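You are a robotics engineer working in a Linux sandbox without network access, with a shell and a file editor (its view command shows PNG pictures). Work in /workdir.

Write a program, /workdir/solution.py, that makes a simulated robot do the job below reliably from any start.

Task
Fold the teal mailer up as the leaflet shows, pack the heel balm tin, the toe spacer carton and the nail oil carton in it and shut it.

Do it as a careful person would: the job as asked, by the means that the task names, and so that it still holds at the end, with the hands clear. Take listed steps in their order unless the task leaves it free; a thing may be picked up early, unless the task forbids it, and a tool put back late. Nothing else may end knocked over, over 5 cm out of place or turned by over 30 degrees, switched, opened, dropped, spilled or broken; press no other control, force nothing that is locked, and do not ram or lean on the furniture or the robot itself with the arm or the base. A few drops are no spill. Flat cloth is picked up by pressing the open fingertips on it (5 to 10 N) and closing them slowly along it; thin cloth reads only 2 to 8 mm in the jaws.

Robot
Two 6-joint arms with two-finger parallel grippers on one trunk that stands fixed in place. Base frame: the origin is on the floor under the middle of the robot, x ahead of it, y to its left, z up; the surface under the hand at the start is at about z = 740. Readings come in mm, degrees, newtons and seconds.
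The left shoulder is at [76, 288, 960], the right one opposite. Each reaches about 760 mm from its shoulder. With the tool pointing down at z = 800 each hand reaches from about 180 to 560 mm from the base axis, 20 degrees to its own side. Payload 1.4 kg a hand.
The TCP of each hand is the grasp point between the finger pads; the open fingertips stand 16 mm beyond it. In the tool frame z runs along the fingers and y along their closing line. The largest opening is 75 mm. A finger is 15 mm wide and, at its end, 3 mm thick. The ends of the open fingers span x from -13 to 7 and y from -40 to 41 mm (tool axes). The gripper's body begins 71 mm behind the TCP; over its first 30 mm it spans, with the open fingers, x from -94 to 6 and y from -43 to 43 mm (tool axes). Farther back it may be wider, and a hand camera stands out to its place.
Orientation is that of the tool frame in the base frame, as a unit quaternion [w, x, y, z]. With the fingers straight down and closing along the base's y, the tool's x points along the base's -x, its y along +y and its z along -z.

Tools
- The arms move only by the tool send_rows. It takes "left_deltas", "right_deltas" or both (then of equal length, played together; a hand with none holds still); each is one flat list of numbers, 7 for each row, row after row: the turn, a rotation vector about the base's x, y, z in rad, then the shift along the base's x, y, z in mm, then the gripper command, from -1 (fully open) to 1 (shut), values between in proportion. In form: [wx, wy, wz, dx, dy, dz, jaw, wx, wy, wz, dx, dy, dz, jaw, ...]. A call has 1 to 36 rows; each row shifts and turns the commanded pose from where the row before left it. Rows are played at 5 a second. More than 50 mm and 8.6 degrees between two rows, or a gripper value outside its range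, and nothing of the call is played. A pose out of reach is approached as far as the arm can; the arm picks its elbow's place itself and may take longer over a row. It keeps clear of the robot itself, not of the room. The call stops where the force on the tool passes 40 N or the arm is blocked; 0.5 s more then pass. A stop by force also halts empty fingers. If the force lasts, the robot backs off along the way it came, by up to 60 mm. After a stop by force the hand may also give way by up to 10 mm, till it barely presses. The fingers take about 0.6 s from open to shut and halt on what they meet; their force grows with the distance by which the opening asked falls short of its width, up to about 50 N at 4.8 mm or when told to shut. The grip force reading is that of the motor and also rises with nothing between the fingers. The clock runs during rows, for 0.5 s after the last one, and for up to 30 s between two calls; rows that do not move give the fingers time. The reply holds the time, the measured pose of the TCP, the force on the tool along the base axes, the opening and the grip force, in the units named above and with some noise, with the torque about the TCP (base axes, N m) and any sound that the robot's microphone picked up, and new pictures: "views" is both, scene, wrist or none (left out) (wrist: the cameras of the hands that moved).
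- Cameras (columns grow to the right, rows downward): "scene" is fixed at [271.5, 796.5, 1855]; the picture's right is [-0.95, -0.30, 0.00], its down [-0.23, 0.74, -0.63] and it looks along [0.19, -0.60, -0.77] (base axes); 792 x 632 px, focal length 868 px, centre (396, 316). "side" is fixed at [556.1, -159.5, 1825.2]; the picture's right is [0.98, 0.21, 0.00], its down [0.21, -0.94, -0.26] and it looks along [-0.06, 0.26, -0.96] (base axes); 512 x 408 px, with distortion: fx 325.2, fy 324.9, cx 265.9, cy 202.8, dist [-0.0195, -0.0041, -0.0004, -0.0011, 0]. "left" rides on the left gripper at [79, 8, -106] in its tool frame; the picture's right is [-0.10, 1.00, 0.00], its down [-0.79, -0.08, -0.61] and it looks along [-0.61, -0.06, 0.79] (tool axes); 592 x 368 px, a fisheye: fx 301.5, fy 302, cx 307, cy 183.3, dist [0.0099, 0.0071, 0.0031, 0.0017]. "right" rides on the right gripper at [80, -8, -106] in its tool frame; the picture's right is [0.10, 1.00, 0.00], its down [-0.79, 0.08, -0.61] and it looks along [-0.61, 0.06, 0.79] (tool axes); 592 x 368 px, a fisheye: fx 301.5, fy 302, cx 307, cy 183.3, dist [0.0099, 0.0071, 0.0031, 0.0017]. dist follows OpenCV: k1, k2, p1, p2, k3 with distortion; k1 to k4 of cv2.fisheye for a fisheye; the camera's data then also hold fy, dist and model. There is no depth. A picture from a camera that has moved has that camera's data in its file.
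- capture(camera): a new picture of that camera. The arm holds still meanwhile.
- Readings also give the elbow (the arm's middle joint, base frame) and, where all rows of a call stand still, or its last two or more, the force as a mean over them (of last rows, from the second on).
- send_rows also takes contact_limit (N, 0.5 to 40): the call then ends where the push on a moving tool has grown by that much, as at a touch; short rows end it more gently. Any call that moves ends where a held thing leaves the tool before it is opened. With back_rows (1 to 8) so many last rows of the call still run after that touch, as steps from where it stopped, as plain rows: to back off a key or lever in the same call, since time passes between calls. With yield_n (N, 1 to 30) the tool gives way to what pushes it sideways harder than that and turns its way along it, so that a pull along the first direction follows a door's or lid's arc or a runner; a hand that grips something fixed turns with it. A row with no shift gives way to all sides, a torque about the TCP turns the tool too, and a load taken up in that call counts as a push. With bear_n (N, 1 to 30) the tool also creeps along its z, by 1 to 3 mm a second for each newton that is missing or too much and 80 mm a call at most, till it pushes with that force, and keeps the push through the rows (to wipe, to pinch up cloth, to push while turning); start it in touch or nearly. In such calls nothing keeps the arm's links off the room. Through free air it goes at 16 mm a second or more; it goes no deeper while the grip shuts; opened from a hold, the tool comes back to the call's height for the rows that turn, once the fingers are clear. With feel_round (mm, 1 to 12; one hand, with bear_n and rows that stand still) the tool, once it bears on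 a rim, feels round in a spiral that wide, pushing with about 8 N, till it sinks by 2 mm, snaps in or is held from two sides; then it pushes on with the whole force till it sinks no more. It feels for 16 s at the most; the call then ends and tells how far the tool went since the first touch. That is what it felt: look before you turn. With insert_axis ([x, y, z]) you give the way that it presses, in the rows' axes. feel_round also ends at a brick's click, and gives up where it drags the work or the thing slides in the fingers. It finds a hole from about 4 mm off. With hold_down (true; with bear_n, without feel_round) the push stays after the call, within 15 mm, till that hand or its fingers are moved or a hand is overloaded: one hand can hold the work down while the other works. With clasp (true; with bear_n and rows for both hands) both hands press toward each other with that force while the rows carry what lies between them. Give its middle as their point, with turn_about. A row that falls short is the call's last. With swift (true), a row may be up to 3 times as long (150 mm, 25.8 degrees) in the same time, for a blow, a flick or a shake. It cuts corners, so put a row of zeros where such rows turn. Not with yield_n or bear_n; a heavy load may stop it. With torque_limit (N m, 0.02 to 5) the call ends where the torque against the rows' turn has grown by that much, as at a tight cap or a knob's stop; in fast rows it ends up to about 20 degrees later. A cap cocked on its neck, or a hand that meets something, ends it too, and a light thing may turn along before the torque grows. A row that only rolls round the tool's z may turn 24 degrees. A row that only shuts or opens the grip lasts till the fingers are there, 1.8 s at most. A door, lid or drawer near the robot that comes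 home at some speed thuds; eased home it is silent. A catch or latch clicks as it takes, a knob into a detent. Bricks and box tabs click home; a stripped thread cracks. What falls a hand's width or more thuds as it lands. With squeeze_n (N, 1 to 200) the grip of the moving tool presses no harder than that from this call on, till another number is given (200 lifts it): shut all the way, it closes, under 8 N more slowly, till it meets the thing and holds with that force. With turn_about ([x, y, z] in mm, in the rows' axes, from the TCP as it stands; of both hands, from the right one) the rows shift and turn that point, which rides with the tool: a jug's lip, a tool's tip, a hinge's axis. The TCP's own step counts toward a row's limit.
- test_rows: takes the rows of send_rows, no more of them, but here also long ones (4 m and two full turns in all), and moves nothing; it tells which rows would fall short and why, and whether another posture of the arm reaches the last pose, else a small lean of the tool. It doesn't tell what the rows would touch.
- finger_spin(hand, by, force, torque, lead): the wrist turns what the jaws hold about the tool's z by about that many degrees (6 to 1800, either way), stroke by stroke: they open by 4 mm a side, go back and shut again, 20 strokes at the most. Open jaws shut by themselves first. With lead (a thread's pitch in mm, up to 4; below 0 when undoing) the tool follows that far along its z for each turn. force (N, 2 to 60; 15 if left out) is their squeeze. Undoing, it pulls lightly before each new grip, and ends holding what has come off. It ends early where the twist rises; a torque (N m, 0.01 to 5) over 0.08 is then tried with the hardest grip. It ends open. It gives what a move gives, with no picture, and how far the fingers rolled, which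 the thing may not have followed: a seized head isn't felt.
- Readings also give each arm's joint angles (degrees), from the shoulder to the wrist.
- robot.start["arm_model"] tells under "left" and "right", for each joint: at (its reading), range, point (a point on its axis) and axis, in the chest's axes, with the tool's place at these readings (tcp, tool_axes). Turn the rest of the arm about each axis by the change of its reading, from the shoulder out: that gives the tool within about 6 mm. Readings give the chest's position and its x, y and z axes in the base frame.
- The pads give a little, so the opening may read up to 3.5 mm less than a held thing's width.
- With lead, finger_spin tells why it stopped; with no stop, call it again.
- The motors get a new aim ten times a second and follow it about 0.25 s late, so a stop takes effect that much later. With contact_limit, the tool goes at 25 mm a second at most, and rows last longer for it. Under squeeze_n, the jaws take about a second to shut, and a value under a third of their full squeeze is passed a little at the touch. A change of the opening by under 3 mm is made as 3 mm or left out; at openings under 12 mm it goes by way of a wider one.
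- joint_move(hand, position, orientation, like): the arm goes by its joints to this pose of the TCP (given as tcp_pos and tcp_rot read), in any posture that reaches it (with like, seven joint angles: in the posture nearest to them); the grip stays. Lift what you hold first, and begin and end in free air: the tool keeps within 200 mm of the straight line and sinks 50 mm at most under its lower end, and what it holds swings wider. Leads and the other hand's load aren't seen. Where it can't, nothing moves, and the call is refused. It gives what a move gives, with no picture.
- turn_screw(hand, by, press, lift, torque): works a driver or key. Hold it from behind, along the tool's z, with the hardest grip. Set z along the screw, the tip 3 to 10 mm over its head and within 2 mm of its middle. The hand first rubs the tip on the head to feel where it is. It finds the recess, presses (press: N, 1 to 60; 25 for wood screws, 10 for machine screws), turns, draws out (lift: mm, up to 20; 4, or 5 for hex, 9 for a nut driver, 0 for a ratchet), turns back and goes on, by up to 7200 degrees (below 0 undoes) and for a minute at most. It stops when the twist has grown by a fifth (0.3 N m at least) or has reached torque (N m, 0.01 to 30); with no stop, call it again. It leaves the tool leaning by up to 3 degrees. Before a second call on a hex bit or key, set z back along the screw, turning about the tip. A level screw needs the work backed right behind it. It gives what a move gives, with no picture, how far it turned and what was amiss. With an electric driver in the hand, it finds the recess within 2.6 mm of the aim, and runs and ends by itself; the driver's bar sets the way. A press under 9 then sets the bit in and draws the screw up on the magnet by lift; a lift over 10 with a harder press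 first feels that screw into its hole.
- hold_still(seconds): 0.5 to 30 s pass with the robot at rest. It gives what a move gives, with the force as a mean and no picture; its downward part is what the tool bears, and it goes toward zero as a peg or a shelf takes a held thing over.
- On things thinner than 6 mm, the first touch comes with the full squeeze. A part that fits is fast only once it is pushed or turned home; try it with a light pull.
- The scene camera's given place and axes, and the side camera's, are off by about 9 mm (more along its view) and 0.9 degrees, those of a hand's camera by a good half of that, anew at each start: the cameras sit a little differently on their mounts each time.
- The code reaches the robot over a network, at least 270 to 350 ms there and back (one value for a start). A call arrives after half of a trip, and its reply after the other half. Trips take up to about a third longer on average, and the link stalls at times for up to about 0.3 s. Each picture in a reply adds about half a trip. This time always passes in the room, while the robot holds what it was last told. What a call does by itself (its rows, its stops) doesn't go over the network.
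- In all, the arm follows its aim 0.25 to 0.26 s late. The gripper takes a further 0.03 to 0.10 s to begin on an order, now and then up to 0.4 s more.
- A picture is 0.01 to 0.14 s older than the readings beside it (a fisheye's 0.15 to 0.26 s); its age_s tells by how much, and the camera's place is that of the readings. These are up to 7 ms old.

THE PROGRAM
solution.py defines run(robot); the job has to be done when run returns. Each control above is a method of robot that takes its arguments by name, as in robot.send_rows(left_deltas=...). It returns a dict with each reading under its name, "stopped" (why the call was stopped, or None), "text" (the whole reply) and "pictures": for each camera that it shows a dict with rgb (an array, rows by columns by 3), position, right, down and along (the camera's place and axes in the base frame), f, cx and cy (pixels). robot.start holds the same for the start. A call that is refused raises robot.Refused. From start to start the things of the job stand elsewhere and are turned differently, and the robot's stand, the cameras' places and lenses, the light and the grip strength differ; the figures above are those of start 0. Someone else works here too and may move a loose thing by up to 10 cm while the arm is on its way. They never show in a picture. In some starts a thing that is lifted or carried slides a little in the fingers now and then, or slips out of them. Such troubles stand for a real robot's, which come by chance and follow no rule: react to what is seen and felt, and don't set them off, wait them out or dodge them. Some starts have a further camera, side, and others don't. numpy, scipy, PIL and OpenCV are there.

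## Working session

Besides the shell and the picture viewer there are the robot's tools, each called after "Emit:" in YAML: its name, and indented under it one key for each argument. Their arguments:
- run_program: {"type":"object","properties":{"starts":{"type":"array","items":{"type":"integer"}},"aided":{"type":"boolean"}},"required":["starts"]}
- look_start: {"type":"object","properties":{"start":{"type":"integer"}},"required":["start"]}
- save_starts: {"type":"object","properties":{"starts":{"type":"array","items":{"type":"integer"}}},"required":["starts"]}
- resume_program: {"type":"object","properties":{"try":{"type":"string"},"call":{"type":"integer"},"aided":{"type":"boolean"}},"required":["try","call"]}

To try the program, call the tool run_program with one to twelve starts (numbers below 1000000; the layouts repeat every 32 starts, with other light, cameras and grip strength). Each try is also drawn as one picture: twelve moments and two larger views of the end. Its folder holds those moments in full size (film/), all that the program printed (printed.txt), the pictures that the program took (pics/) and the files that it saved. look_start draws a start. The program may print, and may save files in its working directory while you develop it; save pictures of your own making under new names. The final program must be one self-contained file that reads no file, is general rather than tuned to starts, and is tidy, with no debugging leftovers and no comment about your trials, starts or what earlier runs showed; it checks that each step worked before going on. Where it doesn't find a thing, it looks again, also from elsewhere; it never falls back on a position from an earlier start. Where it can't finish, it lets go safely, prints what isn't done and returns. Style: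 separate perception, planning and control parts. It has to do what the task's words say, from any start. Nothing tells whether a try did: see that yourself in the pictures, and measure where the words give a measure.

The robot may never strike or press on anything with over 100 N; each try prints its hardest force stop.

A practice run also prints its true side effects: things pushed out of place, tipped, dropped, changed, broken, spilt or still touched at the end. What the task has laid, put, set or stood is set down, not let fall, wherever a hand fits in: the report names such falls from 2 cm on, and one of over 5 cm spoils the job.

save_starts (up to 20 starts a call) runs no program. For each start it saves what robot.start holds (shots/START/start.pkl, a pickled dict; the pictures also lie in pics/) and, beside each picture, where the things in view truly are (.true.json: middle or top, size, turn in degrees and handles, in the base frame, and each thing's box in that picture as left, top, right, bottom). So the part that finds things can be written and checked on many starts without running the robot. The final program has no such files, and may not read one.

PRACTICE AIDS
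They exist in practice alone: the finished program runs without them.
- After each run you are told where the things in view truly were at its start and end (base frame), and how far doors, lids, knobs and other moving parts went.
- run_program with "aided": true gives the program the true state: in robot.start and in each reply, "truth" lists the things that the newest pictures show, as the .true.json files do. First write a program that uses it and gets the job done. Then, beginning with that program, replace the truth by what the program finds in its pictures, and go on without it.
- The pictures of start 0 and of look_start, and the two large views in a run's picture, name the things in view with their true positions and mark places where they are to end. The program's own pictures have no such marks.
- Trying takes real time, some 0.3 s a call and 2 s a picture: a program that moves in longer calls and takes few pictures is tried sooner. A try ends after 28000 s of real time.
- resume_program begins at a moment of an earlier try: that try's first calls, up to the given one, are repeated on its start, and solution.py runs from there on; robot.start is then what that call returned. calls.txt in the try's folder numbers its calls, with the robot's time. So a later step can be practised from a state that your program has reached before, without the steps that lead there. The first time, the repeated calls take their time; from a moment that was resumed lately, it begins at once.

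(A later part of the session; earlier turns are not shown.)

Emit:
run_program:
  starts: [61,62,63,64,65,66,67,68]
  aided: true

```text
start 61: the program ran to its end; ended at 822 s after 367 calls; force stops 0; side effects: none; picture: runs/071_start61/film.png
truly, at the start (base frame, mm): teal mailer middle [374.0, 233.0, 741.0], turned -76.0 degrees; heel balm tin middle [444.0, -214.0, 756.0], turned 63.0 degrees; teal mailer inside top [378.0, 234.0, 743.0], turned -76.0 degrees; toe spacer carton middle [369.0, -183.0, 756.0], turned 68.0 degrees; nail oil carton middle [300.0, -155.0, 757.0], turned 73.0 degrees; teal mailer right outer wall middle [406.0, 102.0, 741.0], turned to 0.0 degrees (shut 90.0, open 0.0); teal mailer front wall middle [284.0, 211.0, 741.0], turned to 0.0 degrees (shut 90.0, open 0.0); teal mailer right front ear middle [315.0, 87.0, 741.0], turned to -0.0 degrees (shut 90.0, open 0.0); teal mailer right wall top middle [415.0, 68.0, 741.0], turned to 0.0 degrees (shut 90.0, open 0.0); teal mailer back wall middle [464.0, 255.0, 741.0], turned to -0.0 degrees (shut 90.0, open 0.0); teal mailer right back ear middle [494.0, 131.0, 741.0], turned to 0.0 degrees (shut 90.0, open 0.0); teal mailer right inner wall middle [423.0, 35.0, 741.0], turned to 0.0 degrees (shut 90.0, open 0.0); teal mailer left front ear middle [254.0, 335.0, 741.0], turned to -0.0 degrees (shut 90.0, open 0.0); teal mailer left outer wall middle [342.0, 364.0, 741.0], turned to 0.0 degrees (shut 90.0, open 0.0); teal mailer right lid wing middle [582.0, 165.0, 741.0], turned to 0.0 degrees (shut 90.0, open 0.0); teal mailer left back ear middle [433.0, 378.0, 741.0], turned to 0.0 degrees (shut 90.0, open 0.0)
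truly, at the end (base frame, mm): teal mailer middle [393.0, 138.0, 741.0], turned -87.0 degrees; heel balm tin middle [444.0, -214.0, 756.0], turned 63.0 degrees; teal mailer inside top [397.0, 138.0, 743.0], turned -87.0 degrees; toe spacer carton middle [450.0, -107.0, 748.0], turned 6.0 degrees; nail oil carton middle [300.0, -155.0, 757.0], turned 73.0 degrees; teal mailer left lid wing middle [451.0, 257.0, 865.0], turned to 0.9 degrees (shut 90.0, open 0.0); teal mailer left wall top middle [388.0, 238.0, 805.0], turned to 89.8 degrees (shut 90.0, open 0.0); teal mailer tuck flap middle [462.0, 141.0, 952.0], turned to -1.2 degrees (shut 90.0, open 0.0); teal mailer left front ear middle [354.0, 237.0, 772.0], turned to 89.5 degrees (shut 90.0, open 0.0); teal mailer left outer wall middle [388.0, 242.0, 773.0], turned to 89.6 degrees (shut 90.0, open 0.0); teal mailer left inner wall middle [389.0, 235.0, 774.0], turned to 89.6 degrees (shut 90.0, open 0.0); teal mailer left back ear middle [422.0, 240.0, 772.0], turned to 89.5 degrees (shut 90.0, open 0.0); teal mailer lid middle [457.0, 141.0, 864.0], turned to -2.6 degrees (shut 90.0, open 0.0); order board middle [372.0, -184.0, 744.0], turned 68.0 degrees; teal mailer front wall middle [332.0, 135.0, 773.0], turned to 89.7 degrees (shut 90.0, open 0.0); teal mailer back wall middle [455.0, 141.0, 773.0], turned to 90.1 degrees (shut 90.0, open 0.0)
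truly, parts that move: teal mailer right outer wall turns from 90 (shut) to 0 (open) degrees: 0 at the start, 0 to 90.4 on the way, 89.6 at the end; teal mailer front wall turns from 90 (shut) to 0 (open) degrees: 0 at the start, 0 to 144.6 on the way, 89.7 at the end; teal mailer right front ear turns from 90 (shut) to 0 (open) degrees: -0 at the start, -13.7 to 167.4 on the way, 89.5 at the end; teal mailer right wall top turns from 90 (shut) to 0 (open) degrees: 0 at the start, 0 to 95 on the way, 82.4 at the end; teal mailer back wall turns from 90 (shut) to 0 (open) degrees: -0 at the start, -0 to 159.7 on the way, 90.1 at the end; teal mailer right back ear turns from 90 (shut) to 0 (open) degrees: 0 at the start, -64.3 to 154.3 on the way, 89.5 at the end; teal mailer right inner wall turns from 90 (shut) to 0 (open) degrees: 0 at the start, 0 to 110.3 on the way, 96.9 at the end; teal mailer left front ear turns from 90 (shut) to 0 (open) degrees: -0 at the start, -13.7 to 168 on the way, 89.5 at the end
UNDONE ['pack the toe spacer carton']
wall 00:35:38 01:03:42 calls 367 time 817.3 real 1685

start 62: the program ran to its end; ended at 866 s after 389 calls; force stops 0; side effects: none; picture: runs/071_start62/film.png
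truly, at the start (base frame, mm): teal mailer middle [438.0, 176.0, 741.0], turned -108.0 degrees; heel balm tin middle [495.0, -271.0, 756.0], turned 81.0 degrees; teal mailer inside top [442.0, 175.0, 743.0], turned -108.0 degrees; toe spacer carton middle [415.0, -266.0, 756.0], turned 87.0 degrees; nail oil carton middle [340.0, -261.0, 757.0], turned 92.0 degrees; order board middle [418.0, -266.0, 744.0], turned 86.0 degrees; teal mailer right front ear middle [312.0, 82.0, 741.0], turned to -0.0 degrees (shut 90.0, open 0.0); teal mailer right inner wall middle [376.0, -18.0, 741.0], turned to 0.0 degrees (shut 90.0, open 0.0); teal mailer right outer wall middle [397.0, 48.0, 741.0], turned to 0.0 degrees (shut 90.0, open 0.0); teal mailer right wall top middle [387.0, 14.0, 741.0], turned to 0.0 degrees (shut 90.0, open 0.0); teal mailer front wall middle [349.0, 204.0, 741.0], turned to 0.0 degrees (shut 90.0, open 0.0); teal mailer right back ear middle [487.0, 27.0, 741.0], turned to 0.0 degrees (shut 90.0, open 0.0); teal mailer right lid wing middle [580.0, 10.0, 741.0], turned to 0.0 degrees (shut 90.0, open 0.0); teal mailer left front ear middle [389.0, 325.0, 741.0], turned to -0.0 degrees (shut 90.0, open 0.0); teal mailer back wall middle [527.0, 148.0, 741.0], turned to -0.0 degrees (shut 90.0, open 0.0); teal mailer left outer wall middle [478.0, 305.0, 741.0], turned to 0.0 degrees (shut 90.0, open 0.0)
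truly, at the end (base frame, mm): teal mailer middle [407.0, 98.0, 741.0], turned -86.0 degrees; heel balm tin middle [395.0, 95.0, 752.0], turned 62.0 degrees; teal mailer inside top [411.0, 99.0, 743.0], turned -86.0 degrees; toe spacer carton middle [419.0, 39.0, 751.0], turned -172.0 degrees; nail oil carton middle [407.0, 149.0, 752.0], turned 4.0 degrees; teal mailer left lid wing middle [464.0, 219.0, 865.0], turned to 1.2 degrees (shut 90.0, open 0.0); teal mailer left wall top middle [399.0, 198.0, 805.0], turned to 90.0 degrees (shut 90.0, open 0.0); order board middle [418.0, -266.0, 744.0], turned 86.0 degrees; teal mailer left front ear middle [365.0, 196.0, 772.0], turned to 89.5 degrees (shut 90.0, open 0.0); teal mailer left outer wall middle [399.0, 202.0, 773.0], turned to 89.6 degrees (shut 90.0, open 0.0); teal mailer tuck flap middle [479.0, 104.0, 952.0], turned to -1.2 degrees (shut 90.0, open 0.0); teal mailer left inner wall middle [400.0, 195.0, 773.0], turned to 89.3 degrees (shut 90.0, open 0.0); teal mailer left back ear middle [434.0, 201.0, 772.0], turned to 89.5 degrees (shut 90.0, open 0.0); teal mailer lid middle [473.0, 103.0, 864.0], turned to -2.8 degrees (shut 90.0, open 0.0); teal mailer front wall middle [345.0, 94.0, 773.0], turned to 89.3 degrees (shut 90.0, open 0.0); teal mailer back wall middle [469.0, 103.0, 773.0], turned to 89.3 degrees (shut 90.0, open 0.0)
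truly, parts that move: teal mailer right front ear turns from 90 (shut) to 0 (open) degrees: -0 at the start, -13.1 to 166.6 on the way, 89.5 at the end; teal mailer right inner wall turns from 90 (shut) to 0 (open) degrees: 0 at the start, 0 to 109.4 on the way, 93.2 at the end; teal mailer right outer wall turns from 90 (shut) to 0 (open) degrees: 0 at the start, 0 to 90.4 on the way, 89.6 at the end; teal mailer right wall top turns from 90 (shut) to 0 (open) degrees: 0 at the start, 0 to 95.7 on the way, 86.1 at the end; teal mailer front wall turns from 90 (shut) to 0 (open) degrees: 0 at the start, 0 to 144.2 on the way, 89.3 at the end; teal mailer right back ear turns from 90 (shut) to 0 (open) degrees: 0 at the start, -62.2 to 156.1 on the way, 89.5 at the end; teal mailer right lid wing turns from 90 (shut) to 0 (open) degrees: 0 at the start, 0 to 0.1 on the way, 0.1 at the end; teal mailer left front ear turns from 90 (shut) to 0 (open) degrees: -0 at the start, -13.1 to 167 on the way, 89.5 at the end
stopped
wall 00:35:34 01:04:35 calls 389 time 862.2 real 1741

start 63: the program ran to its end; ended at 802 s after 348 calls; force stops 0; side effects: pc spacers was dropped, not set down; pc oil was dropped, not set down; toe spacer carton was let fall 11 cm into its place; nail oil carton was let fall 10 cm into its place; picture: runs/071_start63/film.png
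truly, at the start (base frame, mm): teal mailer middle [404.0, 186.0, 741.0], turned -119.0 degrees; heel balm tin middle [450.0, -305.0, 756.0], turned 15.0 degrees; teal mailer inside top [408.0, 184.0, 743.0], turned -119.0 degrees; toe spacer carton middle [421.0, -229.0, 756.0], turned 21.0 degrees; nail oil carton middle [395.0, -159.0, 757.0], turned 26.0 degrees; teal mailer right front ear middle [262.0, 119.0, 741.0], turned to -0.0 degrees (shut 90.0, open 0.0); teal mailer right wall top middle [322.0, 37.0, 741.0], turned to 0.0 degrees (shut 90.0, open 0.0); teal mailer right outer wall middle [339.0, 68.0, 741.0], turned to 0.0 degrees (shut 90.0, open 0.0); teal mailer right inner wall middle [306.0, 7.0, 741.0], turned to 0.0 degrees (shut 90.0, open 0.0); order board middle [422.0, -232.0, 744.0], turned 21.0 degrees; teal mailer front wall middle [323.0, 231.0, 741.0], turned to 0.0 degrees (shut 90.0, open 0.0); teal mailer right back ear middle [423.0, 30.0, 741.0], turned to 0.0 degrees (shut 90.0, open 0.0); teal mailer back wall middle [486.0, 141.0, 741.0], turned to -0.0 degrees (shut 90.0, open 0.0); teal mailer right lid wing middle [511.0, -4.0, 741.0], turned to 0.0 degrees (shut 90.0, open 0.0); teal mailer left front ear middle [385.0, 342.0, 741.0], turned to -0.0 degrees (shut 90.0, open 0.0); teal mailer left outer wall middle [469.0, 304.0, 741.0], turned to 0.0 degrees (shut 90.0, open 0.0)
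truly, at the end (base frame, mm): teal mailer middle [400.0, 88.0, 741.0], turned -86.0 degrees; heel balm tin middle [450.0, -305.0, 756.0], turned 15.0 degrees; teal mailer inside top [404.0, 88.0, 743.0], turned -86.0 degrees; toe spacer carton middle [401.0, -102.0, 755.0], turned 10.0 degrees; nail oil carton middle [384.0, -44.0, 749.0], turned 10.0 degrees; teal mailer left lid wing middle [458.0, 208.0, 865.0], turned to 1.1 degrees (shut 90.0, open 0.0); teal mailer left wall top middle [393.0, 188.0, 805.0], turned to 89.6 degrees (shut 90.0, open 0.0); teal mailer left front ear middle [359.0, 185.0, 772.0], turned to 89.5 degrees (shut 90.0, open 0.0); order board middle [423.0, -232.0, 744.0], turned 20.0 degrees; teal mailer left outer wall middle [393.0, 191.0, 773.0], turned to 89.6 degrees (shut 90.0, open 0.0); teal mailer left inner wall middle [393.0, 184.0, 774.0], turned to 89.8 degrees (shut 90.0, open 0.0); teal mailer tuck flap middle [474.0, 93.0, 952.0], turned to -1.2 degrees (shut 90.0, open 0.0); teal mailer left back ear middle [427.0, 190.0, 772.0], turned to 89.5 degrees (shut 90.0, open 0.0); teal mailer lid middle [467.0, 92.0, 864.0], turned to -3.8 degrees (shut 90.0, open 0.0); teal mailer front wall middle [339.0, 83.0, 773.0], turned to 89.4 degrees (shut 90.0, open 0.0); teal mailer right lid wing middle [475.0, -23.0, 865.0], turned to 0.6 degrees (shut 90.0, open 0.0)
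truly, parts that move: teal mailer right front ear turns from 90 (shut) to 0 (open) degrees: -0 at the start, -13.6 to 169.6 on the way, 89.5 at the end; teal mailer right wall top turns from 90 (shut) to 0 (open) degrees: 0 at the start, 0 to 96.5 on the way, 83.6 at the end; teal mailer right outer wall turns from 90 (shut) to 0 (open) degrees: 0 at the start, 0 to 90.4 on the way, 89.6 at the end; teal mailer right inner wall turns from 90 (shut) to 0 (open) degrees: 0 at the start, 0 to 111.6 on the way, 95.7 at the end; teal mailer front wall turns from 90 (shut) to 0 (open) degrees: 0 at the start, 0 to 144.4 on the way, 89.4 at the end; teal mailer right back ear turns from 90 (shut) to 0 (open) degrees: 0 at the start, -65.5 to 161.4 on the way, 89.5 at the end; teal mailer back wall turns from 90 (shut) to 0 (open) degrees: -0 at the start, -0 to 159.8 on the way, 89.4 at the end; teal mailer right lid wing turns from 90 (shut) to 0 (open) degrees: 0 at the start, 0 to 0.7 on the way, 0.6 at the end
UNDONE ['pack the toe spacer carton']
wall 00:35:11 01:03:05 calls 348 time 797.0 real 1675

start 64: the program ran to its end; ended at 877 s after 376 calls; force stops 0; side effects: pc spacers was dropped, not set down; toe spacer carton was let fall 11 cm into its place; picture: runs/071_start64/film.png
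truly, at the start (base frame, mm): teal mailer middle [357.0, 34.0, 741.0], turned -76.0 degrees; heel balm tin middle [579.0, -226.0, 756.0], turned 132.0 degrees; teal mailer inside top [360.0, 35.0, 743.0], turned -76.0 degrees; toe spacer carton middle [524.0, -285.0, 756.0], turned 137.0 degrees; nail oil carton middle [473.0, -340.0, 757.0], turned 142.0 degrees; teal mailer front wall middle [266.0, 12.0, 741.0], turned to 0.0 degrees (shut 90.0, open 0.0); teal mailer left front ear middle [237.0, 136.0, 741.0], turned to -0.0 degrees (shut 90.0, open 0.0); teal mailer right inner wall middle [405.0, -164.0, 741.0], turned to 0.0 degrees (shut 90.0, open 0.0); teal mailer left outer wall middle [325.0, 165.0, 741.0], turned to 0.0 degrees (shut 90.0, open 0.0); teal mailer right wall top middle [397.0, -131.0, 741.0], turned to 0.0 degrees (shut 90.0, open 0.0); teal mailer right front ear middle [298.0, -111.0, 741.0], turned to -0.0 degrees (shut 90.0, open 0.0); teal mailer left wall top middle [316.0, 199.0, 741.0], turned to 0.0 degrees (shut 90.0, open 0.0); teal mailer right outer wall middle [389.0, -97.0, 741.0], turned to 0.0 degrees (shut 90.0, open 0.0); teal mailer back wall middle [447.0, 56.0, 741.0], turned to -0.0 degrees (shut 90.0, open 0.0); order board middle [526.0, -283.0, 744.0], turned 137.0 degrees; teal mailer left inner wall middle [308.0, 232.0, 741.0], turned to 0.0 degrees (shut 90.0, open 0.0)
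truly, at the end (base frame, mm): teal mailer middle [398.0, 95.0, 741.0], turned -85.0 degrees; heel balm tin middle [579.0, -226.0, 756.0], turned 132.0 degrees; teal mailer inside top [402.0, 95.0, 743.0], turned -85.0 degrees; toe spacer carton middle [403.0, -31.0, 748.0], turned -175.0 degrees; nail oil carton middle [473.0, -340.0, 757.0], turned 142.0 degrees; teal mailer left lid wing middle [452.0, 215.0, 865.0], turned to 0.9 degrees (shut 90.0, open 0.0); teal mailer left wall top middle [390.0, 195.0, 805.0], turned to 89.3 degrees (shut 90.0, open 0.0); teal mailer left front ear middle [356.0, 192.0, 772.0], turned to 89.5 degrees (shut 90.0, open 0.0); teal mailer left outer wall middle [390.0, 198.0, 773.0], turned to 89.6 degrees (shut 90.0, open 0.0); teal mailer tuck flap middle [465.0, 101.0, 952.0], turned to -1.2 degrees (shut 90.0, open 0.0); teal mailer left inner wall middle [390.0, 191.0, 774.0], turned to 90.1 degrees (shut 90.0, open 0.0); teal mailer left back ear middle [424.0, 198.0, 772.0], turned to 89.5 degrees (shut 90.0, open 0.0); order board middle [526.0, -283.0, 744.0], turned 137.0 degrees; teal mailer lid middle [462.0, 100.0, 864.0], turned to -1.0 degrees (shut 90.0, open 0.0); teal mailer front wall middle [337.0, 90.0, 773.0], turned to 89.7 degrees (shut 90.0, open 0.0); teal mailer back wall middle [460.0, 100.0, 773.0], turned to 89.5 degrees (shut 90.0, open 0.0)
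truly, parts that move: teal mailer front wall turns from 90 (shut) to 0 (open) degrees: 0 at the start, 0 to 144.2 on the way, 89.7 at the end; teal mailer left front ear turns from 90 (shut) to 0 (open) degrees: -0 at the start, -13.2 to 169.7 on the way, 89.5 at the end; teal mailer right inner wall turns from 90 (shut) to 0 (open) degrees: 0 at the start, 0 to 110.2 on the way, 94.1 at the end; teal mailer left outer wall turns from 90 (shut) to 0 (open) degrees: 0 at the start, 0 to 90.4 on the way, 89.6 at the end; teal mailer right wall top turns from 90 (shut) to 0 (open) degrees: 0 at the start, 0 to 96.7 on the way, 85.3 at the end; teal mailer right front ear turns from 90 (shut) to 0 (open) degrees: -0 at the start, -13.2 to 168.5 on the way, 89.5 at the end; teal mailer left wall top turns from 90 (shut) to 0 (open) degrees: 0 at the start, 0 to 98.6 on the way, 89.3 at the end; teal mailer right outer wall turns from 90 (shut) to 0 (open) degrees: 0 at the start, 0 to 90.4 on the way, 89.6 at the end
UNDONE ['pack the toe spacer carton']
wall 00:35:09 01:05:39 calls 376 time 871.9 real 1830

start 65: the program ran to its end; ended at 784 s after 343 calls; force stops 0; side effects: pc spacers was dropped, not set down; toe spacer carton was let fall 11 cm into its place; picture: runs/071_start65/film.png
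truly, at the start (base frame, mm): teal mailer middle [471.0, 233.0, 741.0], turned -78.0 degrees; heel balm tin middle [454.0, -249.0, 756.0], turned 8.0 degrees; teal mailer inside top [475.0, 234.0, 743.0], turned -78.0 degrees; toe spacer carton middle [435.0, -170.0, 756.0], turned 14.0 degrees; nail oil carton middle [418.0, -97.0, 757.0], turned 19.0 degrees; teal mailer front wall middle [381.0, 213.0, 741.0], turned to 0.0 degrees (shut 90.0, open 0.0); teal mailer left front ear middle [355.0, 338.0, 741.0], turned to -0.0 degrees (shut 90.0, open 0.0); teal mailer right front ear middle [409.0, 89.0, 741.0], turned to -0.0 degrees (shut 90.0, open 0.0); teal mailer left outer wall middle [443.0, 365.0, 741.0], turned to 0.0 degrees (shut 90.0, open 0.0); teal mailer right outer wall middle [500.0, 101.0, 741.0], turned to 0.0 degrees (shut 90.0, open 0.0); teal mailer left wall top middle [435.0, 399.0, 741.0], turned to 0.0 degrees (shut 90.0, open 0.0); teal mailer right wall top middle [507.0, 67.0, 741.0], turned to 0.0 degrees (shut 90.0, open 0.0); teal mailer back wall middle [562.0, 253.0, 741.0], turned to -0.0 degrees (shut 90.0, open 0.0); teal mailer left inner wall middle [428.0, 433.0, 741.0], turned to 0.0 degrees (shut 90.0, open 0.0); teal mailer right inner wall middle [515.0, 34.0, 741.0], turned to 0.0 degrees (shut 90.0, open 0.0); teal mailer left back ear middle [534.0, 377.0, 741.0], turned to 0.0 degrees (shut 90.0, open 0.0)
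truly, at the end (base frame, mm): teal mailer middle [401.0, 133.0, 741.0], turned -85.0 degrees; heel balm tin middle [454.0, -249.0, 756.0], turned 8.0 degrees; teal mailer inside top [405.0, 133.0, 743.0], turned -85.0 degrees; toe spacer carton middle [419.0, -37.0, 761.0], turned 4.0 degrees; nail oil carton middle [418.0, -98.0, 757.0], turned 19.0 degrees; teal mailer left lid wing middle [456.0, 254.0, 865.0], turned to 1.1 degrees (shut 90.0, open 0.0); teal mailer left wall top middle [393.0, 233.0, 805.0], turned to 89.4 degrees (shut 90.0, open 0.0); teal mailer tuck flap middle [472.0, 139.0, 952.0], turned to -1.1 degrees (shut 90.0, open 0.0); teal mailer left front ear middle [359.0, 230.0, 772.0], turned to 89.5 degrees (shut 90.0, open 0.0); teal mailer left outer wall middle [392.0, 236.0, 773.0], turned to 89.6 degrees (shut 90.0, open 0.0); teal mailer left inner wall middle [393.0, 229.0, 774.0], turned to 90.0 degrees (shut 90.0, open 0.0); teal mailer left back ear middle [427.0, 236.0, 772.0], turned to 89.5 degrees (shut 90.0, open 0.0); teal mailer lid middle [467.0, 139.0, 864.0], turned to -3.0 degrees (shut 90.0, open 0.0); order board middle [436.0, -173.0, 744.0], turned 14.0 degrees; teal mailer front wall middle [340.0, 128.0, 773.0], turned to 90.2 degrees (shut 90.0, open 0.0); teal mailer back wall middle [463.0, 138.0, 773.0], turned to 89.6 degrees (shut 90.0, open 0.0)
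truly, parts that move: teal mailer front wall turns from 90 (shut) to 0 (open) degrees: 0 at the start, 0 to 144.6 on the way, 90.2 at the end; teal mailer left front ear turns from 90 (shut) to 0 (open) degrees: -0 at the start, -13.9 to 168 on the way, 89.5 at the end; teal mailer right front ear turns from 90 (shut) to 0 (open) degrees: -0 at the start, -13.9 to 171.7 on the way, 89.5 at the end; teal mailer left outer wall turns from 90 (shut) to 0 (open) degrees: 0 at the start, 0 to 90.4 on the way, 89.6 at the end; teal mailer right outer wall turns from 90 (shut) to 0 (open) degrees: 0 at the start, 0 to 90.4 on the way, 89.6 at the end; teal mailer left wall top turns from 90 (shut) to 0 (open) degrees: 0 at the start, 0 to 98.8 on the way, 89.4 at the end; teal mailer right wall top turns from 90 (shut) to 0 (open) degrees: 0 at the start, 0 to 93.6 on the way, 87.9 at the end; teal mailer back wall turns from 90 (shut) to 0 (open) degrees: -0 at the start, -0.1 to 159.9 on the way, 89.6 at the end
UNDONE ['pack the toe spacer carton']
wall 00:35:32 01:03:52 calls 343 time 778.7 real 1700

start 66: the program ran to its end; ended at 780 s after 348 calls; force stops 0; side effects: pc spacers was dropped, not set down; toe spacer carton was let fall 12 cm into its place; picture: runs/071_start66/film.png
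truly, at the start (base frame, mm): teal mailer middle [306.0, 136.0, 741.0], turned -75.0 degrees; heel balm tin middle [518.0, -147.0, 756.0], turned 95.0 degrees; teal mailer inside top [310.0, 137.0, 743.0], turned -75.0 degrees; toe spacer carton middle [438.0, -162.0, 756.0], turned 101.0 degrees; nail oil carton middle [364.0, -176.0, 757.0], turned 106.0 degrees; teal mailer front wall middle [217.0, 111.0, 741.0], turned to 0.0 degrees (shut 90.0, open 0.0); teal mailer back wall middle [396.0, 160.0, 741.0], turned to -0.0 degrees (shut 90.0, open 0.0); teal mailer right outer wall middle [342.0, 5.0, 741.0], turned to 0.0 degrees (shut 90.0, open 0.0); teal mailer right front ear middle [252.0, -12.0, 741.0], turned to -0.0 degrees (shut 90.0, open 0.0); teal mailer right back ear middle [429.0, 37.0, 741.0], turned to 0.0 degrees (shut 90.0, open 0.0); teal mailer right wall top middle [352.0, -28.0, 741.0], turned to 0.0 degrees (shut 90.0, open 0.0); teal mailer left outer wall middle [271.0, 266.0, 741.0], turned to 0.0 degrees (shut 90.0, open 0.0); teal mailer left front ear middle [184.0, 234.0, 741.0], turned to -0.0 degrees (shut 90.0, open 0.0); teal mailer left back ear middle [361.0, 283.0, 741.0], turned to 0.0 degrees (shut 90.0, open 0.0); teal mailer right inner wall middle [361.0, -61.0, 741.0], turned to 0.0 degrees (shut 90.0, open 0.0); teal mailer lid middle [484.0, 185.0, 741.0], turned to 0.0 degrees (shut 90.0, open 0.0)
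truly, at the end (base frame, mm): teal mailer middle [399.0, 81.0, 741.0], turned -88.0 degrees; heel balm tin middle [519.0, -151.0, 756.0], turned 98.0 degrees; teal mailer inside top [403.0, 82.0, 743.0], turned -88.0 degrees; toe spacer carton middle [343.0, -149.0, 768.0], turned 102.0 degrees; nail oil carton middle [378.0, -197.0, 757.0], turned 110.0 degrees; teal mailer left lid wing middle [461.0, 199.0, 865.0], turned to 1.1 degrees (shut 90.0, open 0.0); teal mailer left wall top middle [396.0, 182.0, 805.0], turned to 80.4 degrees (shut 90.0, open 0.0); teal mailer left front ear middle [361.0, 180.0, 772.0], turned to 89.5 degrees (shut 90.0, open 0.0); teal mailer left outer wall middle [396.0, 185.0, 773.0], turned to 89.6 degrees (shut 90.0, open 0.0); teal mailer left inner wall middle [396.0, 178.0, 775.0], turned to 98.9 degrees (shut 90.0, open 0.0); teal mailer tuck flap middle [471.0, 84.0, 952.0], turned to -1.2 degrees (shut 90.0, open 0.0); teal mailer left back ear middle [430.0, 182.0, 772.0], turned to 89.5 degrees (shut 90.0, open 0.0); order board middle [444.0, -170.0, 744.0], turned 104.0 degrees; teal mailer lid middle [465.0, 83.0, 864.0], turned to -3.2 degrees (shut 90.0, open 0.0); teal mailer front wall middle [337.0, 80.0, 773.0], turned to 89.2 degrees (shut 90.0, open 0.0); teal mailer right lid wing middle [468.0, -32.0, 865.0], turned to 0.7 degrees (shut 90.0, open 0.0)
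truly, parts that move: teal mailer front wall turns from 90 (shut) to 0 (open) degrees: 0 at the start, 0 to 144.4 on the way, 89.2 at the end; teal mailer back wall turns from 90 (shut) to 0 (open) degrees: -0 at the start, -0 to 160.8 on the way, 89.3 at the end; teal mailer right outer wall turns from 90 (shut) to 0 (open) degrees: 0 at the start, 0 to 90.4 on the way, 89.6 at the end; teal mailer right front ear turns from 90 (shut) to 0 (open) degrees: -0 at the start, -13.5 to 169.4 on the way, 89.5 at the end; teal mailer right back ear turns from 90 (shut) to 0 (open) degrees: 0 at the start, -67.9 to 156.6 on the way, 89.5 at the end; teal mailer right wall top turns from 90 (shut) to 0 (open) degrees: 0 at the start, 0 to 92.4 on the way, 83.5 at the end; teal mailer left outer wall turns from 90 (shut) to 0 (open) degrees: 0 at the start, 0 to 90.4 on the way, 89.6 at the end; teal mailer left front ear turns from 90 (shut) to 0 (open) degrees: -0 at the start, -13.5 to 168.5 on the way, 89.5 at the end
UNDONE ['pack the toe spacer carton']
wall 00:35:38 01:02:31 calls 348 time 776.1 real 1614

start 67: the program ran to its end; ended at 1151 s after 548 calls; force stops 0; side effects: pc balm was dropped, not set down; heel balm tin was let fall 5 cm into its place; picture: runs/071_start67/film.png
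truly, at the start (base frame, mm): teal mailer middle [405.0, 256.0, 741.0], turned -127.0 degrees; heel balm tin middle [262.0, -85.0, 756.0], turned -100.0 degrees; teal mailer inside top [409.0, 253.0, 743.0], turned -127.0 degrees; toe spacer carton middle [342.0, -93.0, 756.0], turned -95.0 degrees; nail oil carton middle [417.0, -100.0, 757.0], turned -90.0 degrees; teal mailer right front ear middle [256.0, 208.0, 741.0], turned to -0.0 degrees (shut 90.0, open 0.0); teal mailer right outer wall middle [325.0, 147.0, 741.0], turned to 0.0 degrees (shut 90.0, open 0.0); teal mailer right wall top middle [304.0, 119.0, 741.0], turned to 0.0 degrees (shut 90.0, open 0.0); teal mailer right inner wall middle [284.0, 92.0, 741.0], turned to 0.0 degrees (shut 90.0, open 0.0); teal mailer front wall middle [331.0, 311.0, 741.0], turned to 0.0 degrees (shut 90.0, open 0.0); teal mailer right back ear middle [403.0, 99.0, 741.0], turned to 0.0 degrees (shut 90.0, open 0.0); teal mailer back wall middle [480.0, 200.0, 741.0], turned to -0.0 degrees (shut 90.0, open 0.0); teal mailer right lid wing middle [485.0, 53.0, 741.0], turned to 0.0 degrees (shut 90.0, open 0.0); teal mailer left front ear middle [408.0, 413.0, 741.0], turned to -0.0 degrees (shut 90.0, open 0.0); teal mailer lid middle [553.0, 146.0, 741.0], turned to 0.0 degrees (shut 90.0, open 0.0); teal mailer left outer wall middle [486.0, 364.0, 741.0], turned to 0.0 degrees (shut 90.0, open 0.0)
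truly, at the end (base frame, mm): teal mailer middle [406.0, 84.0, 741.0], turned -87.0 degrees; heel balm tin middle [362.0, 21.0, 768.0], turned 96.0 degrees; teal mailer inside top [410.0, 84.0, 743.0], turned -87.0 degrees; toe spacer carton middle [407.0, 32.0, 751.0], turned -175.0 degrees; nail oil carton middle [397.0, 94.0, 752.0], turned 175.0 degrees; teal mailer left lid wing middle [464.0, 202.0, 865.0], turned to 1.1 degrees (shut 90.0, open 0.0); teal mailer left wall top middle [401.0, 184.0, 805.0], turned to 83.1 degrees (shut 90.0, open 0.0); teal mailer left front ear middle [366.0, 182.0, 772.0], turned to 89.5 degrees (shut 90.0, open 0.0); teal mailer left outer wall middle [400.0, 187.0, 773.0], turned to 89.6 degrees (shut 90.0, open 0.0); teal mailer left inner wall middle [401.0, 180.0, 774.0], turned to 96.2 degrees (shut 90.0, open 0.0); teal mailer tuck flap middle [476.0, 87.0, 952.0], turned to -1.1 degrees (shut 90.0, open 0.0); teal mailer left back ear middle [435.0, 185.0, 772.0], turned to 89.5 degrees (shut 90.0, open 0.0); teal mailer lid middle [470.0, 87.0, 864.0], turned to -2.9 degrees (shut 90.0, open 0.0); order board middle [328.0, -126.0, 744.0], turned -102.0 degrees; teal mailer front wall middle [344.0, 80.0, 773.0], turned to 89.7 degrees (shut 90.0, open 0.0); teal mailer back wall middle [467.0, 87.0, 773.0], turned to 89.9 degrees (shut 90.0, open 0.0)
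truly, parts that move: teal mailer right front ear turns from 90 (shut) to 0 (open) degrees: -0 at the start, -13.1 to 169.2 on the way, 89.5 at the end; teal mailer right outer wall turns from 90 (shut) to 0 (open) degrees: 0 at the start, 0 to 90.4 on the way, 89.6 at the end; teal mailer right wall top turns from 90 (shut) to 0 (open) degrees: 0 at the start, 0 to 97.8 on the way, 88.4 at the end; teal mailer right inner wall turns from 90 (shut) to 0 (open) degrees: 0 at the start, 0 to 110.4 on the way, 90.9 at the end; teal mailer front wall turns from 90 (shut) to 0 (open) degrees: 0 at the start, 0 to 144.2 on the way, 89.7 at the end; teal mailer right back ear turns from 90 (shut) to 0 (open) degrees: 0 at the start, -61.9 to 157.2 on the way, 89.6 at the end; teal mailer back wall turns from 90 (shut) to 0 (open) degrees: -0 at the start, -0 to 158.8 on the way, 89.9 at the end; teal mailer right lid wing turns from 90 (shut) to 0 (open) degrees: 0 at the start, 0 to 1.1 on the way, 0.9 at the end
UNDONE ['pack the heel balm tin']
wall 00:35:10 01:12:38 calls 548 time 1146.6 real 2248

start 68: the program ran to its end; ended at 940 s after 393 calls; force stops 3, the hardest at 43 N; side effects: none; picture: runs/071_start68/film.png
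truly, at the start (base frame, mm): teal mailer middle [448.0, 195.0, 741.0], turned -105.0 degrees; heel balm tin middle [447.0, -228.0, 756.0], turned -54.0 degrees; teal mailer inside top [452.0, 194.0, 743.0], turned -105.0 degrees; toe spacer carton middle [507.0, -174.0, 756.0], turned -49.0 degrees; nail oil carton middle [564.0, -125.0, 757.0], turned -44.0 degrees; teal mailer front wall middle [359.0, 220.0, 741.0], turned to 0.0 degrees (shut 90.0, open 0.0); teal mailer right front ear middle [326.0, 96.0, 741.0], turned to -0.0 degrees (shut 90.0, open 0.0); teal mailer right outer wall middle [413.0, 65.0, 741.0], turned to 0.0 degrees (shut 90.0, open 0.0); teal mailer left front ear middle [393.0, 342.0, 741.0], turned to -0.0 degrees (shut 90.0, open 0.0); teal mailer right wall top middle [403.0, 31.0, 741.0], turned to 0.0 degrees (shut 90.0, open 0.0); teal mailer left outer wall middle [484.0, 325.0, 741.0], turned to 0.0 degrees (shut 90.0, open 0.0); teal mailer back wall middle [538.0, 170.0, 741.0], turned to -0.0 degrees (shut 90.0, open 0.0); teal mailer right inner wall middle [394.0, -2.0, 741.0], turned to 0.0 degrees (shut 90.0, open 0.0); teal mailer right back ear middle [503.0, 48.0, 741.0], turned to 0.0 degrees (shut 90.0, open 0.0); teal mailer left wall top middle [493.0, 359.0, 741.0], turned to 0.0 degrees (shut 90.0, open 0.0); teal mailer left back ear middle [570.0, 294.0, 741.0], turned to 0.0 degrees (shut 90.0, open 0.0)
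truly, at the end (base frame, mm): teal mailer middle [395.0, 53.0, 741.0], turned -91.0 degrees; heel balm tin middle [451.0, -232.0, 756.0], turned -60.0 degrees; teal mailer inside top [399.0, 53.0, 743.0], turned -91.0 degrees; toe spacer carton middle [517.0, -185.0, 756.0], turned -54.0 degrees; nail oil carton middle [577.0, -141.0, 757.0], turned -49.0 degrees; teal mailer left lid wing middle [455.0, 167.0, 864.0], turned to -1.1 degrees (shut 90.0, open 0.0); teal mailer left inner wall middle [400.0, 257.0, 743.0], turned to 0.2 degrees (shut 90.0, open 0.0); teal mailer left wall top middle [399.0, 223.0, 742.0], turned to 0.2 degrees (shut 90.0, open 0.0); teal mailer left front ear middle [356.0, 154.0, 777.0], turned to 90.2 degrees (shut 90.0, open 0.0); teal mailer tuck flap middle [444.0, 52.0, 950.0], turned to -16.5 degrees (shut 90.0, open 0.0); teal mailer left outer wall middle [398.0, 188.0, 742.0], turned to 0.6 degrees (shut 90.0, open 0.0); teal mailer left back ear middle [435.0, 153.0, 775.0], turned to 88.7 degrees (shut 90.0, open 0.0); teal mailer lid middle [452.0, 52.0, 863.0], turned to 16.8 degrees (shut 90.0, open 0.0); teal mailer right inner wall middle [391.0, -92.0, 829.0], turned to 5.5 degrees (shut 90.0, open 0.0); teal mailer front wall middle [326.0, 55.0, 772.0], turned to 77.0 degrees (shut 90.0, open 0.0); teal mailer right wall top middle [391.0, -89.0, 795.0], turned to 28.6 degrees (shut 90.0, open 0.0)
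truly, parts that move: teal mailer front wall turns from 90 (shut) to 0 (open) degrees: 0 at the start, 0 to 145.4 on the way, 77 at the end; teal mailer right front ear turns from 90 (shut) to 0 (open) degrees: -0 at the start, -15 to 165.1 on the way, 86.7 at the end; teal mailer right outer wall turns from 90 (shut) to 0 (open) degrees: 0 at the start, 0 to 93.7 on the way, 52 at the end; teal mailer left front ear turns from 90 (shut) to 0 (open) degrees: -0 at the start, -15 to 172 on the way, 90.2 at the end; teal mailer right wall top turns from 90 (shut) to 0 (open) degrees: 0 at the start, 0 to 53.1 on the way, 28.6 at the end; teal mailer left outer wall turns from 90 (shut) to 0 (open) degrees: 0 at the start, -0.4 to 10.8 on the way, 0.6 at the end; teal mailer back wall turns from 90 (shut) to 0 (open) degrees: -0 at the start, -0.1 to 153.6 on the way, 83.7 at the end; teal mailer right inner wall turns from 90 (shut) to 0 (open) degrees: 0 at the start, 0 to 14.9 on the way, 5.5 at the end
fold up the front wall: the left arm was stopped: stopped in row 14 (left hand): the force on the tool passed its limit at 40 N (the readings are from after the stop); the commanded pose is now the measured one
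lock the right side wall: the right arm was stopped: stopped in row 12 (right hand): the force on the tool passed its limit at 43 N (the readings are from after the stop); the commanded pose is now the measured one
lock the right side wall: the right arm was stopped: stopped in row 13 (right hand): the force on the tool passed its limit at 40 N (the readings are from after the stop); the commanded pose is now the measured one
UNDONE ['lock the right side wall']
wall 00:35:11 01:10:58 calls 393 time 938.1 real 2147
```

```bash
cd /workdir && cp final_070.py solution.py; grep -v "~\|TEXT" runs/071_start68/trace.txt | cut -c1-150 | sed -n '1,400p' | grep -n "" | awk -F: '$1<=22 || /lock the right/ {print}' | head -40; grep -n "# lock the right" runs/071_start68/trace.txt | head -1
```

```text
1:# find the things @0 t=0 real=8
2:   [5] look lr 0.97 [448 195 -15] err [-11 12 1]  
3:   [5] spot True toe  [504 -159 -47] top 25 q 0.39 true [507 -174 756] -49.0 tilt 0
4:   [5] spot True nail [570 -117 -42] top 26 q 0.31 true [564 -125 757] -44.0 tilt 0
5:   [5] spot True heel [446 -214 102] top 25 q 0.48 true [447 -228 756] -54.0 tilt 0
6:   board [500 -165 -138] q 0.65 [505 -176 744] -49.0
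7:   [8] look lr 0.97 [448 195 -15] err [-11 12 1]  
8:# fold up the front wall @8 t=9 real=28
9: = pry_up Lik=0@26/32 lean=-12 along=64 tilt=44 left camera=1 level=3 
10:   [11] look l 0.95 [448 195 -15] err [-13 13 1]  
11:   [31] look lr 0.98 moved[14 -1 1] [463 193 -14] err [-14 13 1] fr=18(+1) 
12:# fold up the front wall @31 t=77 real=154
13: = carry Rik=8@0/30 lean=10 along=55 tilt=13 left camera=1 [415 120 89]
14:   [34] look l 0.97 [463 193 -14] err [-14 14 1]  
15:fold up the front wall: the left arm was stopped: stopped in row 14 (left hand): the force on the tool passed its limit at 40 N (the readings are from
16:   [42] look lr 0.98 moved[51 -10 -2] [514 182 -16] err [-14 15 1] fr=30(+0) 
17:# fold up the front wall @42 t=103 real=196
18: = carry Rik=9@0/25 lean=10 along=0 tilt=13 left camera=1 [415 120 89]
19:   [46] look l 0.97 [514 182 -16] err [-14 15 1]  
20:   [57] look lr 0.98 moved[-10 21 0] [419 127 88] err [-13 15 1]  
21:# fold up the front wall @57 t=140 real=272
22: = set_front_wall Rik=9@0/25 lean=4 along=45 tilt=20 left camera=1 angle=150 
77:# lock the right side wall @229 t=569 real=1160
80:# lock the right side wall @233 t=575 real=1180
84:# lock the right side wall @242 t=591 real=1226
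88:# lock the right side wall @255 t=617 real=1303
91:# lock the right side wall @259 t=626 real=1327
95:# lock the right side wall @269 t=643 real=1375
98:lock the right side wall: the right arm was stopped: stopped in row 12 (right hand): the force on the tool passed its limit at 43 N (the readings are 
100:# lock the right side wall @295 t=709 real=1541
106:# lock the right side wall @314 t=759 real=1653
110:# lock the right side wall @327 t=784 real=1731
113:lock the right side wall: the right arm was stopped: stopped in row 13 (right hand): the force on the tool passed its limit at 40 N (the readings are 
115:# lock the right side wall @351 t=842 real=1907
121:# lock the right side wall @372 t=894 real=2023
124:# lock the right side wall @376 t=903 real=2053
129:UNDONE ['lock the right side wall']
205:# lock the right side wall @229 t=569 real=1160
```

```bash
cd /workdir && grep -v "~\|TEXT" runs/071_start68/trace.txt | cut -c1-170 | sed -n '23,112p'; grep -n "~3[2-9] \|~27[0-9] \|~28[0-9] \|~29[0-2] " runs/071_start68/trace.txt | cut -c1-100
```

```text
   [61] look l 0.95 [419 127 88] err [-14 15 1] fr=48(-1) 
   [71] look lr 0.97 [419 125 88] err [-14 14 1]  
# fold up the back wall @71 t=173 real=334
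 = pin_for_lid Rbox=9@2/7 u=-20 v=27 lean_u=-39 lean_v=10 camera=82 
   [74] look r 0.96 [419 125 88] err [-10 16 2] fr=77(-2) LFE=-6(+2) RFE=-6(+2) 
 = lift_lid Lbox=13@13/21 lean=0 azimuth=185 push=8 
   [80] look l 0.92 [420 125 88] err [-11 17 2] fr=48(-1) 
   [87] look lr 0.96 [420 125 88] err [-10 17 2] ba=4(+3) 
# fold up the back wall @87 t=208 real=398
 = lift_lid Lbox=-10@2/21 lean=0 azimuth=185 push=9 
   [90] look l 0.93 [420 125 88] err [-11 18 2] li=9(-3) 
   [97] look lr 0.95 [420 125 88] err [-10 17 2]  
# fold up the back wall @97 t=230 real=445
 = set_back_wall Rik=6@26/35 first_lean=17 last_lean=10 first_along=50 last_along=50 last_tilt=30 angle=157 
   [101] look l 0.83 [420 125 88] err [-10 17 2] li=24(-1) 
   [110] look lr 0.96 [416 128 84] err [-9 20 2] ba=29(-1) li=86(+2) tu=-18(-1) 
# fold up the back wall @110 t=263 real=512
 = pin_for_lid Lik=10@0/7 u=-21 v=27 lean_u=-38 lean_v=12 camera=80 
   [113] look r 0.92 [416 128 84] err [-9 19 2] fr=59(-2) 
 = set_back_wall Rik=6@21/30 first_lean=16 last_lean=10 first_along=50 last_along=50 last_tilt=30 angle=160 
   [119] look l 0.86 [416 129 84] err [-9 16 2] fr=48(+0) 
   [129] look lr 0.95 moved[-3 -61 10] [410 65 94] err [-6 19 2] ba=60(+0) li=74(+0) tu=-15(+0) 
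# fold up the back wall @129 t=311 real=599
 = pin_for_lid Rbox=-0@2/7 u=-25 v=22 lean_u=-38 lean_v=25 camera=70 
   [132] look r 0.81 [410 65 94] err [-6 17 2] fr=73(-18) 
 = set_back_wall Rik=7@18/27 first_lean=16 last_lean=10 first_along=50 last_along=50 last_tilt=30 angle=163 
   [138] look l 0.84 [411 65 94] err [-6 17 2] fr=40(-0) 
   [151] look lr 0.98 moved[7 -15 6] [416 49 100] err [-4 18 2] ba=95(-1) li=24(+2) LBE=-23(-1) RBE=-23(-1) 
# fold in the left ears @151 t=363 real=701
 = carry Lbox=-1@21/30 REFUSED lean=45 along=59 tilt=13 left camera=1 [370 110 0]
 = carry Lik=2@0/25 REFUSED lean=15 along=-45 tilt=5 left camera=1 [380 174 26]
 = carry Rik=7@0/26 lean=10 along=55 tilt=12 left camera=1 [391 189 51]
   [155] look l 0.92 [416 50 100] err [-6 18 2] fr=59(-1) 
   [166] look lr 0.96 moved[9 -7 1] [408 163 50] err [-8 19 2] fr=77(-2) ba=88(+0) 
# fold in the left ears @166 t=411 real=784
 = carry Rik=7@0/25 lean=9 along=-56 tilt=13 left camera=1 [370 110 -0]
   [170] look l 0.90 [408 163 50] err [-8 18 2]  
   [181] look lr 0.95 moved[7 0 1] [383 94 -1] err [-6 16 2] fr=74(+0) 
# fold in the left ears @181 t=445 real=846
 = hold Lik=13@0/13 lean=30 along=-63 tilt=11 right camera=-1 
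   [185] look r 0.92 [383 94 -1] err [-5 17 2]  
 = fold_front_ear Lbox=6@11/18 first_u=-16 first_v=50 first_camera=101 last_u=1 last_v=41 last_camera=78 side=1 angle=159 
   [193] look l 0.91 [384 93 -1] err [-7 18 2] fr=86(+1) 
 = fold_back_ear Rbox=-3@4/20 first_u=1 first_v=56 first_camera=180 last_u=-25 last_v=34 last_camera=284 side=1 angle=159 
   [198] look l 0.91 [386 92 -2] err [-6 17 2]  
   [204] look lr 0.91 [385 92 -2] err [-5 18 2] ba=77(+1) LFE=91(-2) LBE=89(-1) 
# fold in the right ears @204 t=503 real=1004
 = hold Rik=8@0/13 lean=26 along=54 tilt=11 left camera=1 
   [211] look l 0.92 [386 93 -2] err [-8 17 2] fr=77(-0) 
 = fold_front_ear Rbox=10@11/18 first_u=-11 first_v=49 first_camera=95 last_u=-8 last_v=44 last_camera=126 side=-1 angle=159 
   [218] look r 0.92 moved[7 0 -0] [392 92 -2] err [-6 18 2] fr=86(-0) 
 = fold_back_ear Lbox=-14@4/18 first_u=4 first_v=55 first_camera=174 last_u=-33 last_v=28 last_camera=258 side=-1 angle=159 
   [223] look r 0.89 [393 92 -2] err [-6 18 2]  
   [229] look lr 0.92 [393 92 -2] err [-7 20 3] ba=71(+1) RFE=87(-2) RBE=82(-1) 
# lock the right side wall @229 t=569 real=1160
 = slide Rik=6@0/9 left [370 110 -0]
   [233] look lr 0.91 [383 93 -2] err [-7 19 3]  
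# lock the right side wall @233 t=575 real=1180
 = stand_back_wall Lbox=-20@4/8 lean_u=12 lean_v=62 camera=179 side=-1 push=4 
   [236] look r 0.86 [383 93 -2] err [-7 19 3]  
   [242] look lr 0.92 [383 92 -2] err [-7 19 3] ba=92(-1) li=17(+1) 
# lock the right side wall @242 t=591 real=1226
 = raise_side_wall Lbox=1@0/21 lean=32 along=-13 side=-1 
   [245] look r 0.93 [383 92 -2] err [-8 19 3]  
   [255] look lr 0.93 moved[0 7 1] [383 99 -0] err [-8 19 3] ba=86(+0) 
# lock the right side wall @255 t=617 real=1303
 = slide Rik=6@0/9 left [380 70 0]
   [259] look lr 0.93 [383 49 -4] err [-6 19 3]  
# lock the right side wall @259 t=626 real=1327
 = stand_back_wall Lbox=-7@4/8 lean_u=12 lean_v=61 camera=173 side=-1 push=4 
   [263] look r 0.85 [383 49 -4] err [-5 20 3] RO=30(-2) RT=1(+6) 
   [269] look lr 0.89 [383 48 -4] err [-5 20 3] ba=90(-0) 
# lock the right side wall @269 t=643 real=1375
 = roll_side_wall Rbox=-18@11/26 lean=49 along=36 first_lean=32 side=-1 
   [272] look r 0.86 [383 48 -4] err [-5 19 3] RT=1(+7) RI=1(-6) 
lock the right side wall: the right arm was stopped: stopped in row 12 (right hand): the force on the tool passed its limit at 43 N (the readings are from after the stop)
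   [295] look lr 0.83 moved[12 17 5] [395 64 1] err [-6 20 3] fr=77(+0) ba=72(+1) RI=5(+90) 
# lock the right side wall @295 t=709 real=1541
 = hold Rik=7@0/13 lean=26 along=55 tilt=11 left camera=1 
   [298] look l 0.79 [395 64 1] err [-6 20 3] RI=5(+89) 
 = stand_back_wall Lbox=-7@4/8 lean_u=9 lean_v=63 camera=169 side=-1 push=6 
   [306] look r 0.58 [398 63 -0] err [-7 21 3] fr=86(-0) RO=70(-3) RT=32(+71) RI=5(+83) RW=44(-32) 
   [314] look lr 0.86 [396 62 -1] err [-7 19 3] ba=82(+0) li=12(-1) RFE=87(-7) RO=60(-0) 
# lock the right side wall @314 t=759 real=1653
 = stand_back_wall Rbox=5@3/8 lean_u=12 lean_v=63 camera=156 side=-1 push=6 
   [318] look r 0.69 [396 62 -1] err [-8 18 3] RBE=83(+8) RT=30(+78) RI=5(+73) RW=13(-0) 
   [327] look lr 0.86 [396 62 -1] err [-8 19 3] RFE=87(+15) 
# lock the right side wall @327 t=784 real=1731
 = roll_side_wall Rtab=-10@6/23 lean=49 along=33 first_lean=26 side=-1 
   [331] look r 0.82 [396 62 -1] err [-8 19 3] RFE=87(+15) RBE=83(+16) RT=30(+84) RI=5(+67) RW=10(-0) 
34:      ~32 travel l at [-138 55 37] short [5 1 1] w 62.8
37:      ~35 move l at [-43 53 44] short [0 0 0] w 2.5
39:      ~36 move l at [-43 53 44] short [8 -0 4] w 25.8
40:      ~37 move l at [-64 61 109] short [10 -1 6] w 25.8
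41:      ~39 travel l at [-154 123 271] short [8 2 8] w 25.8
242:      ~270 travel r at [-4 -242 55] short [2 -1 2] w 0.0
244:      ~273 move r at [14 -100 113] short [-4 33 16] w 0.0
245:      ~274 move r at [36 -50 66] short [-21 16 -8] w 63.9
246:      ~275 move r at [36 -75 24] short [-30 -6 -46] w 31.1
247:      ~276 move r at [-30 -94 76] short [-23 -13 -39] w 24.2
248:      ~277 move r at [-30 -96 83] short [-24 -12 -33] w 24.4
249:      ~278 move r at [-30 -100 83] short [-23 -12 -29] w 0.0
250:      ~279 move r at [-30 -100 70] short [-13 7 -7] w 0.0
251:      ~280 move r at [-30 -96 83] short [-13 19 1] w 23.0
252:      ~281 move r at [-30 -100 83] short [-9 10 1] w 0.0
253:      ~282 move r at [-30 -100 70] short [-6 10 -6] w 0.0
254:      ~283 move r at [-30 -96 83] short [-8 21 3] w 23.0
255:      ~284 move r at [-30 -100 83] short [-5 11 0] w 0.0
257:      ~285 move r at [53 -112 29] short [0 0 0] w 0.2
259:      ~286 move r at [12 -110 82] short [10 -1 10] w 0.0
260:      ~287 move l at [-58 57 34] short [2 3 -0] w 25.5
261:      ~288 move l at [-64 77 104] short [2 5 1] w 25.5
262:      ~290 travel l at [-57 293 271] short [2 5 3] w 25.5
263:      ~292 travel r at [-42 -429 271] short [11 1 9] w 0.0
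```

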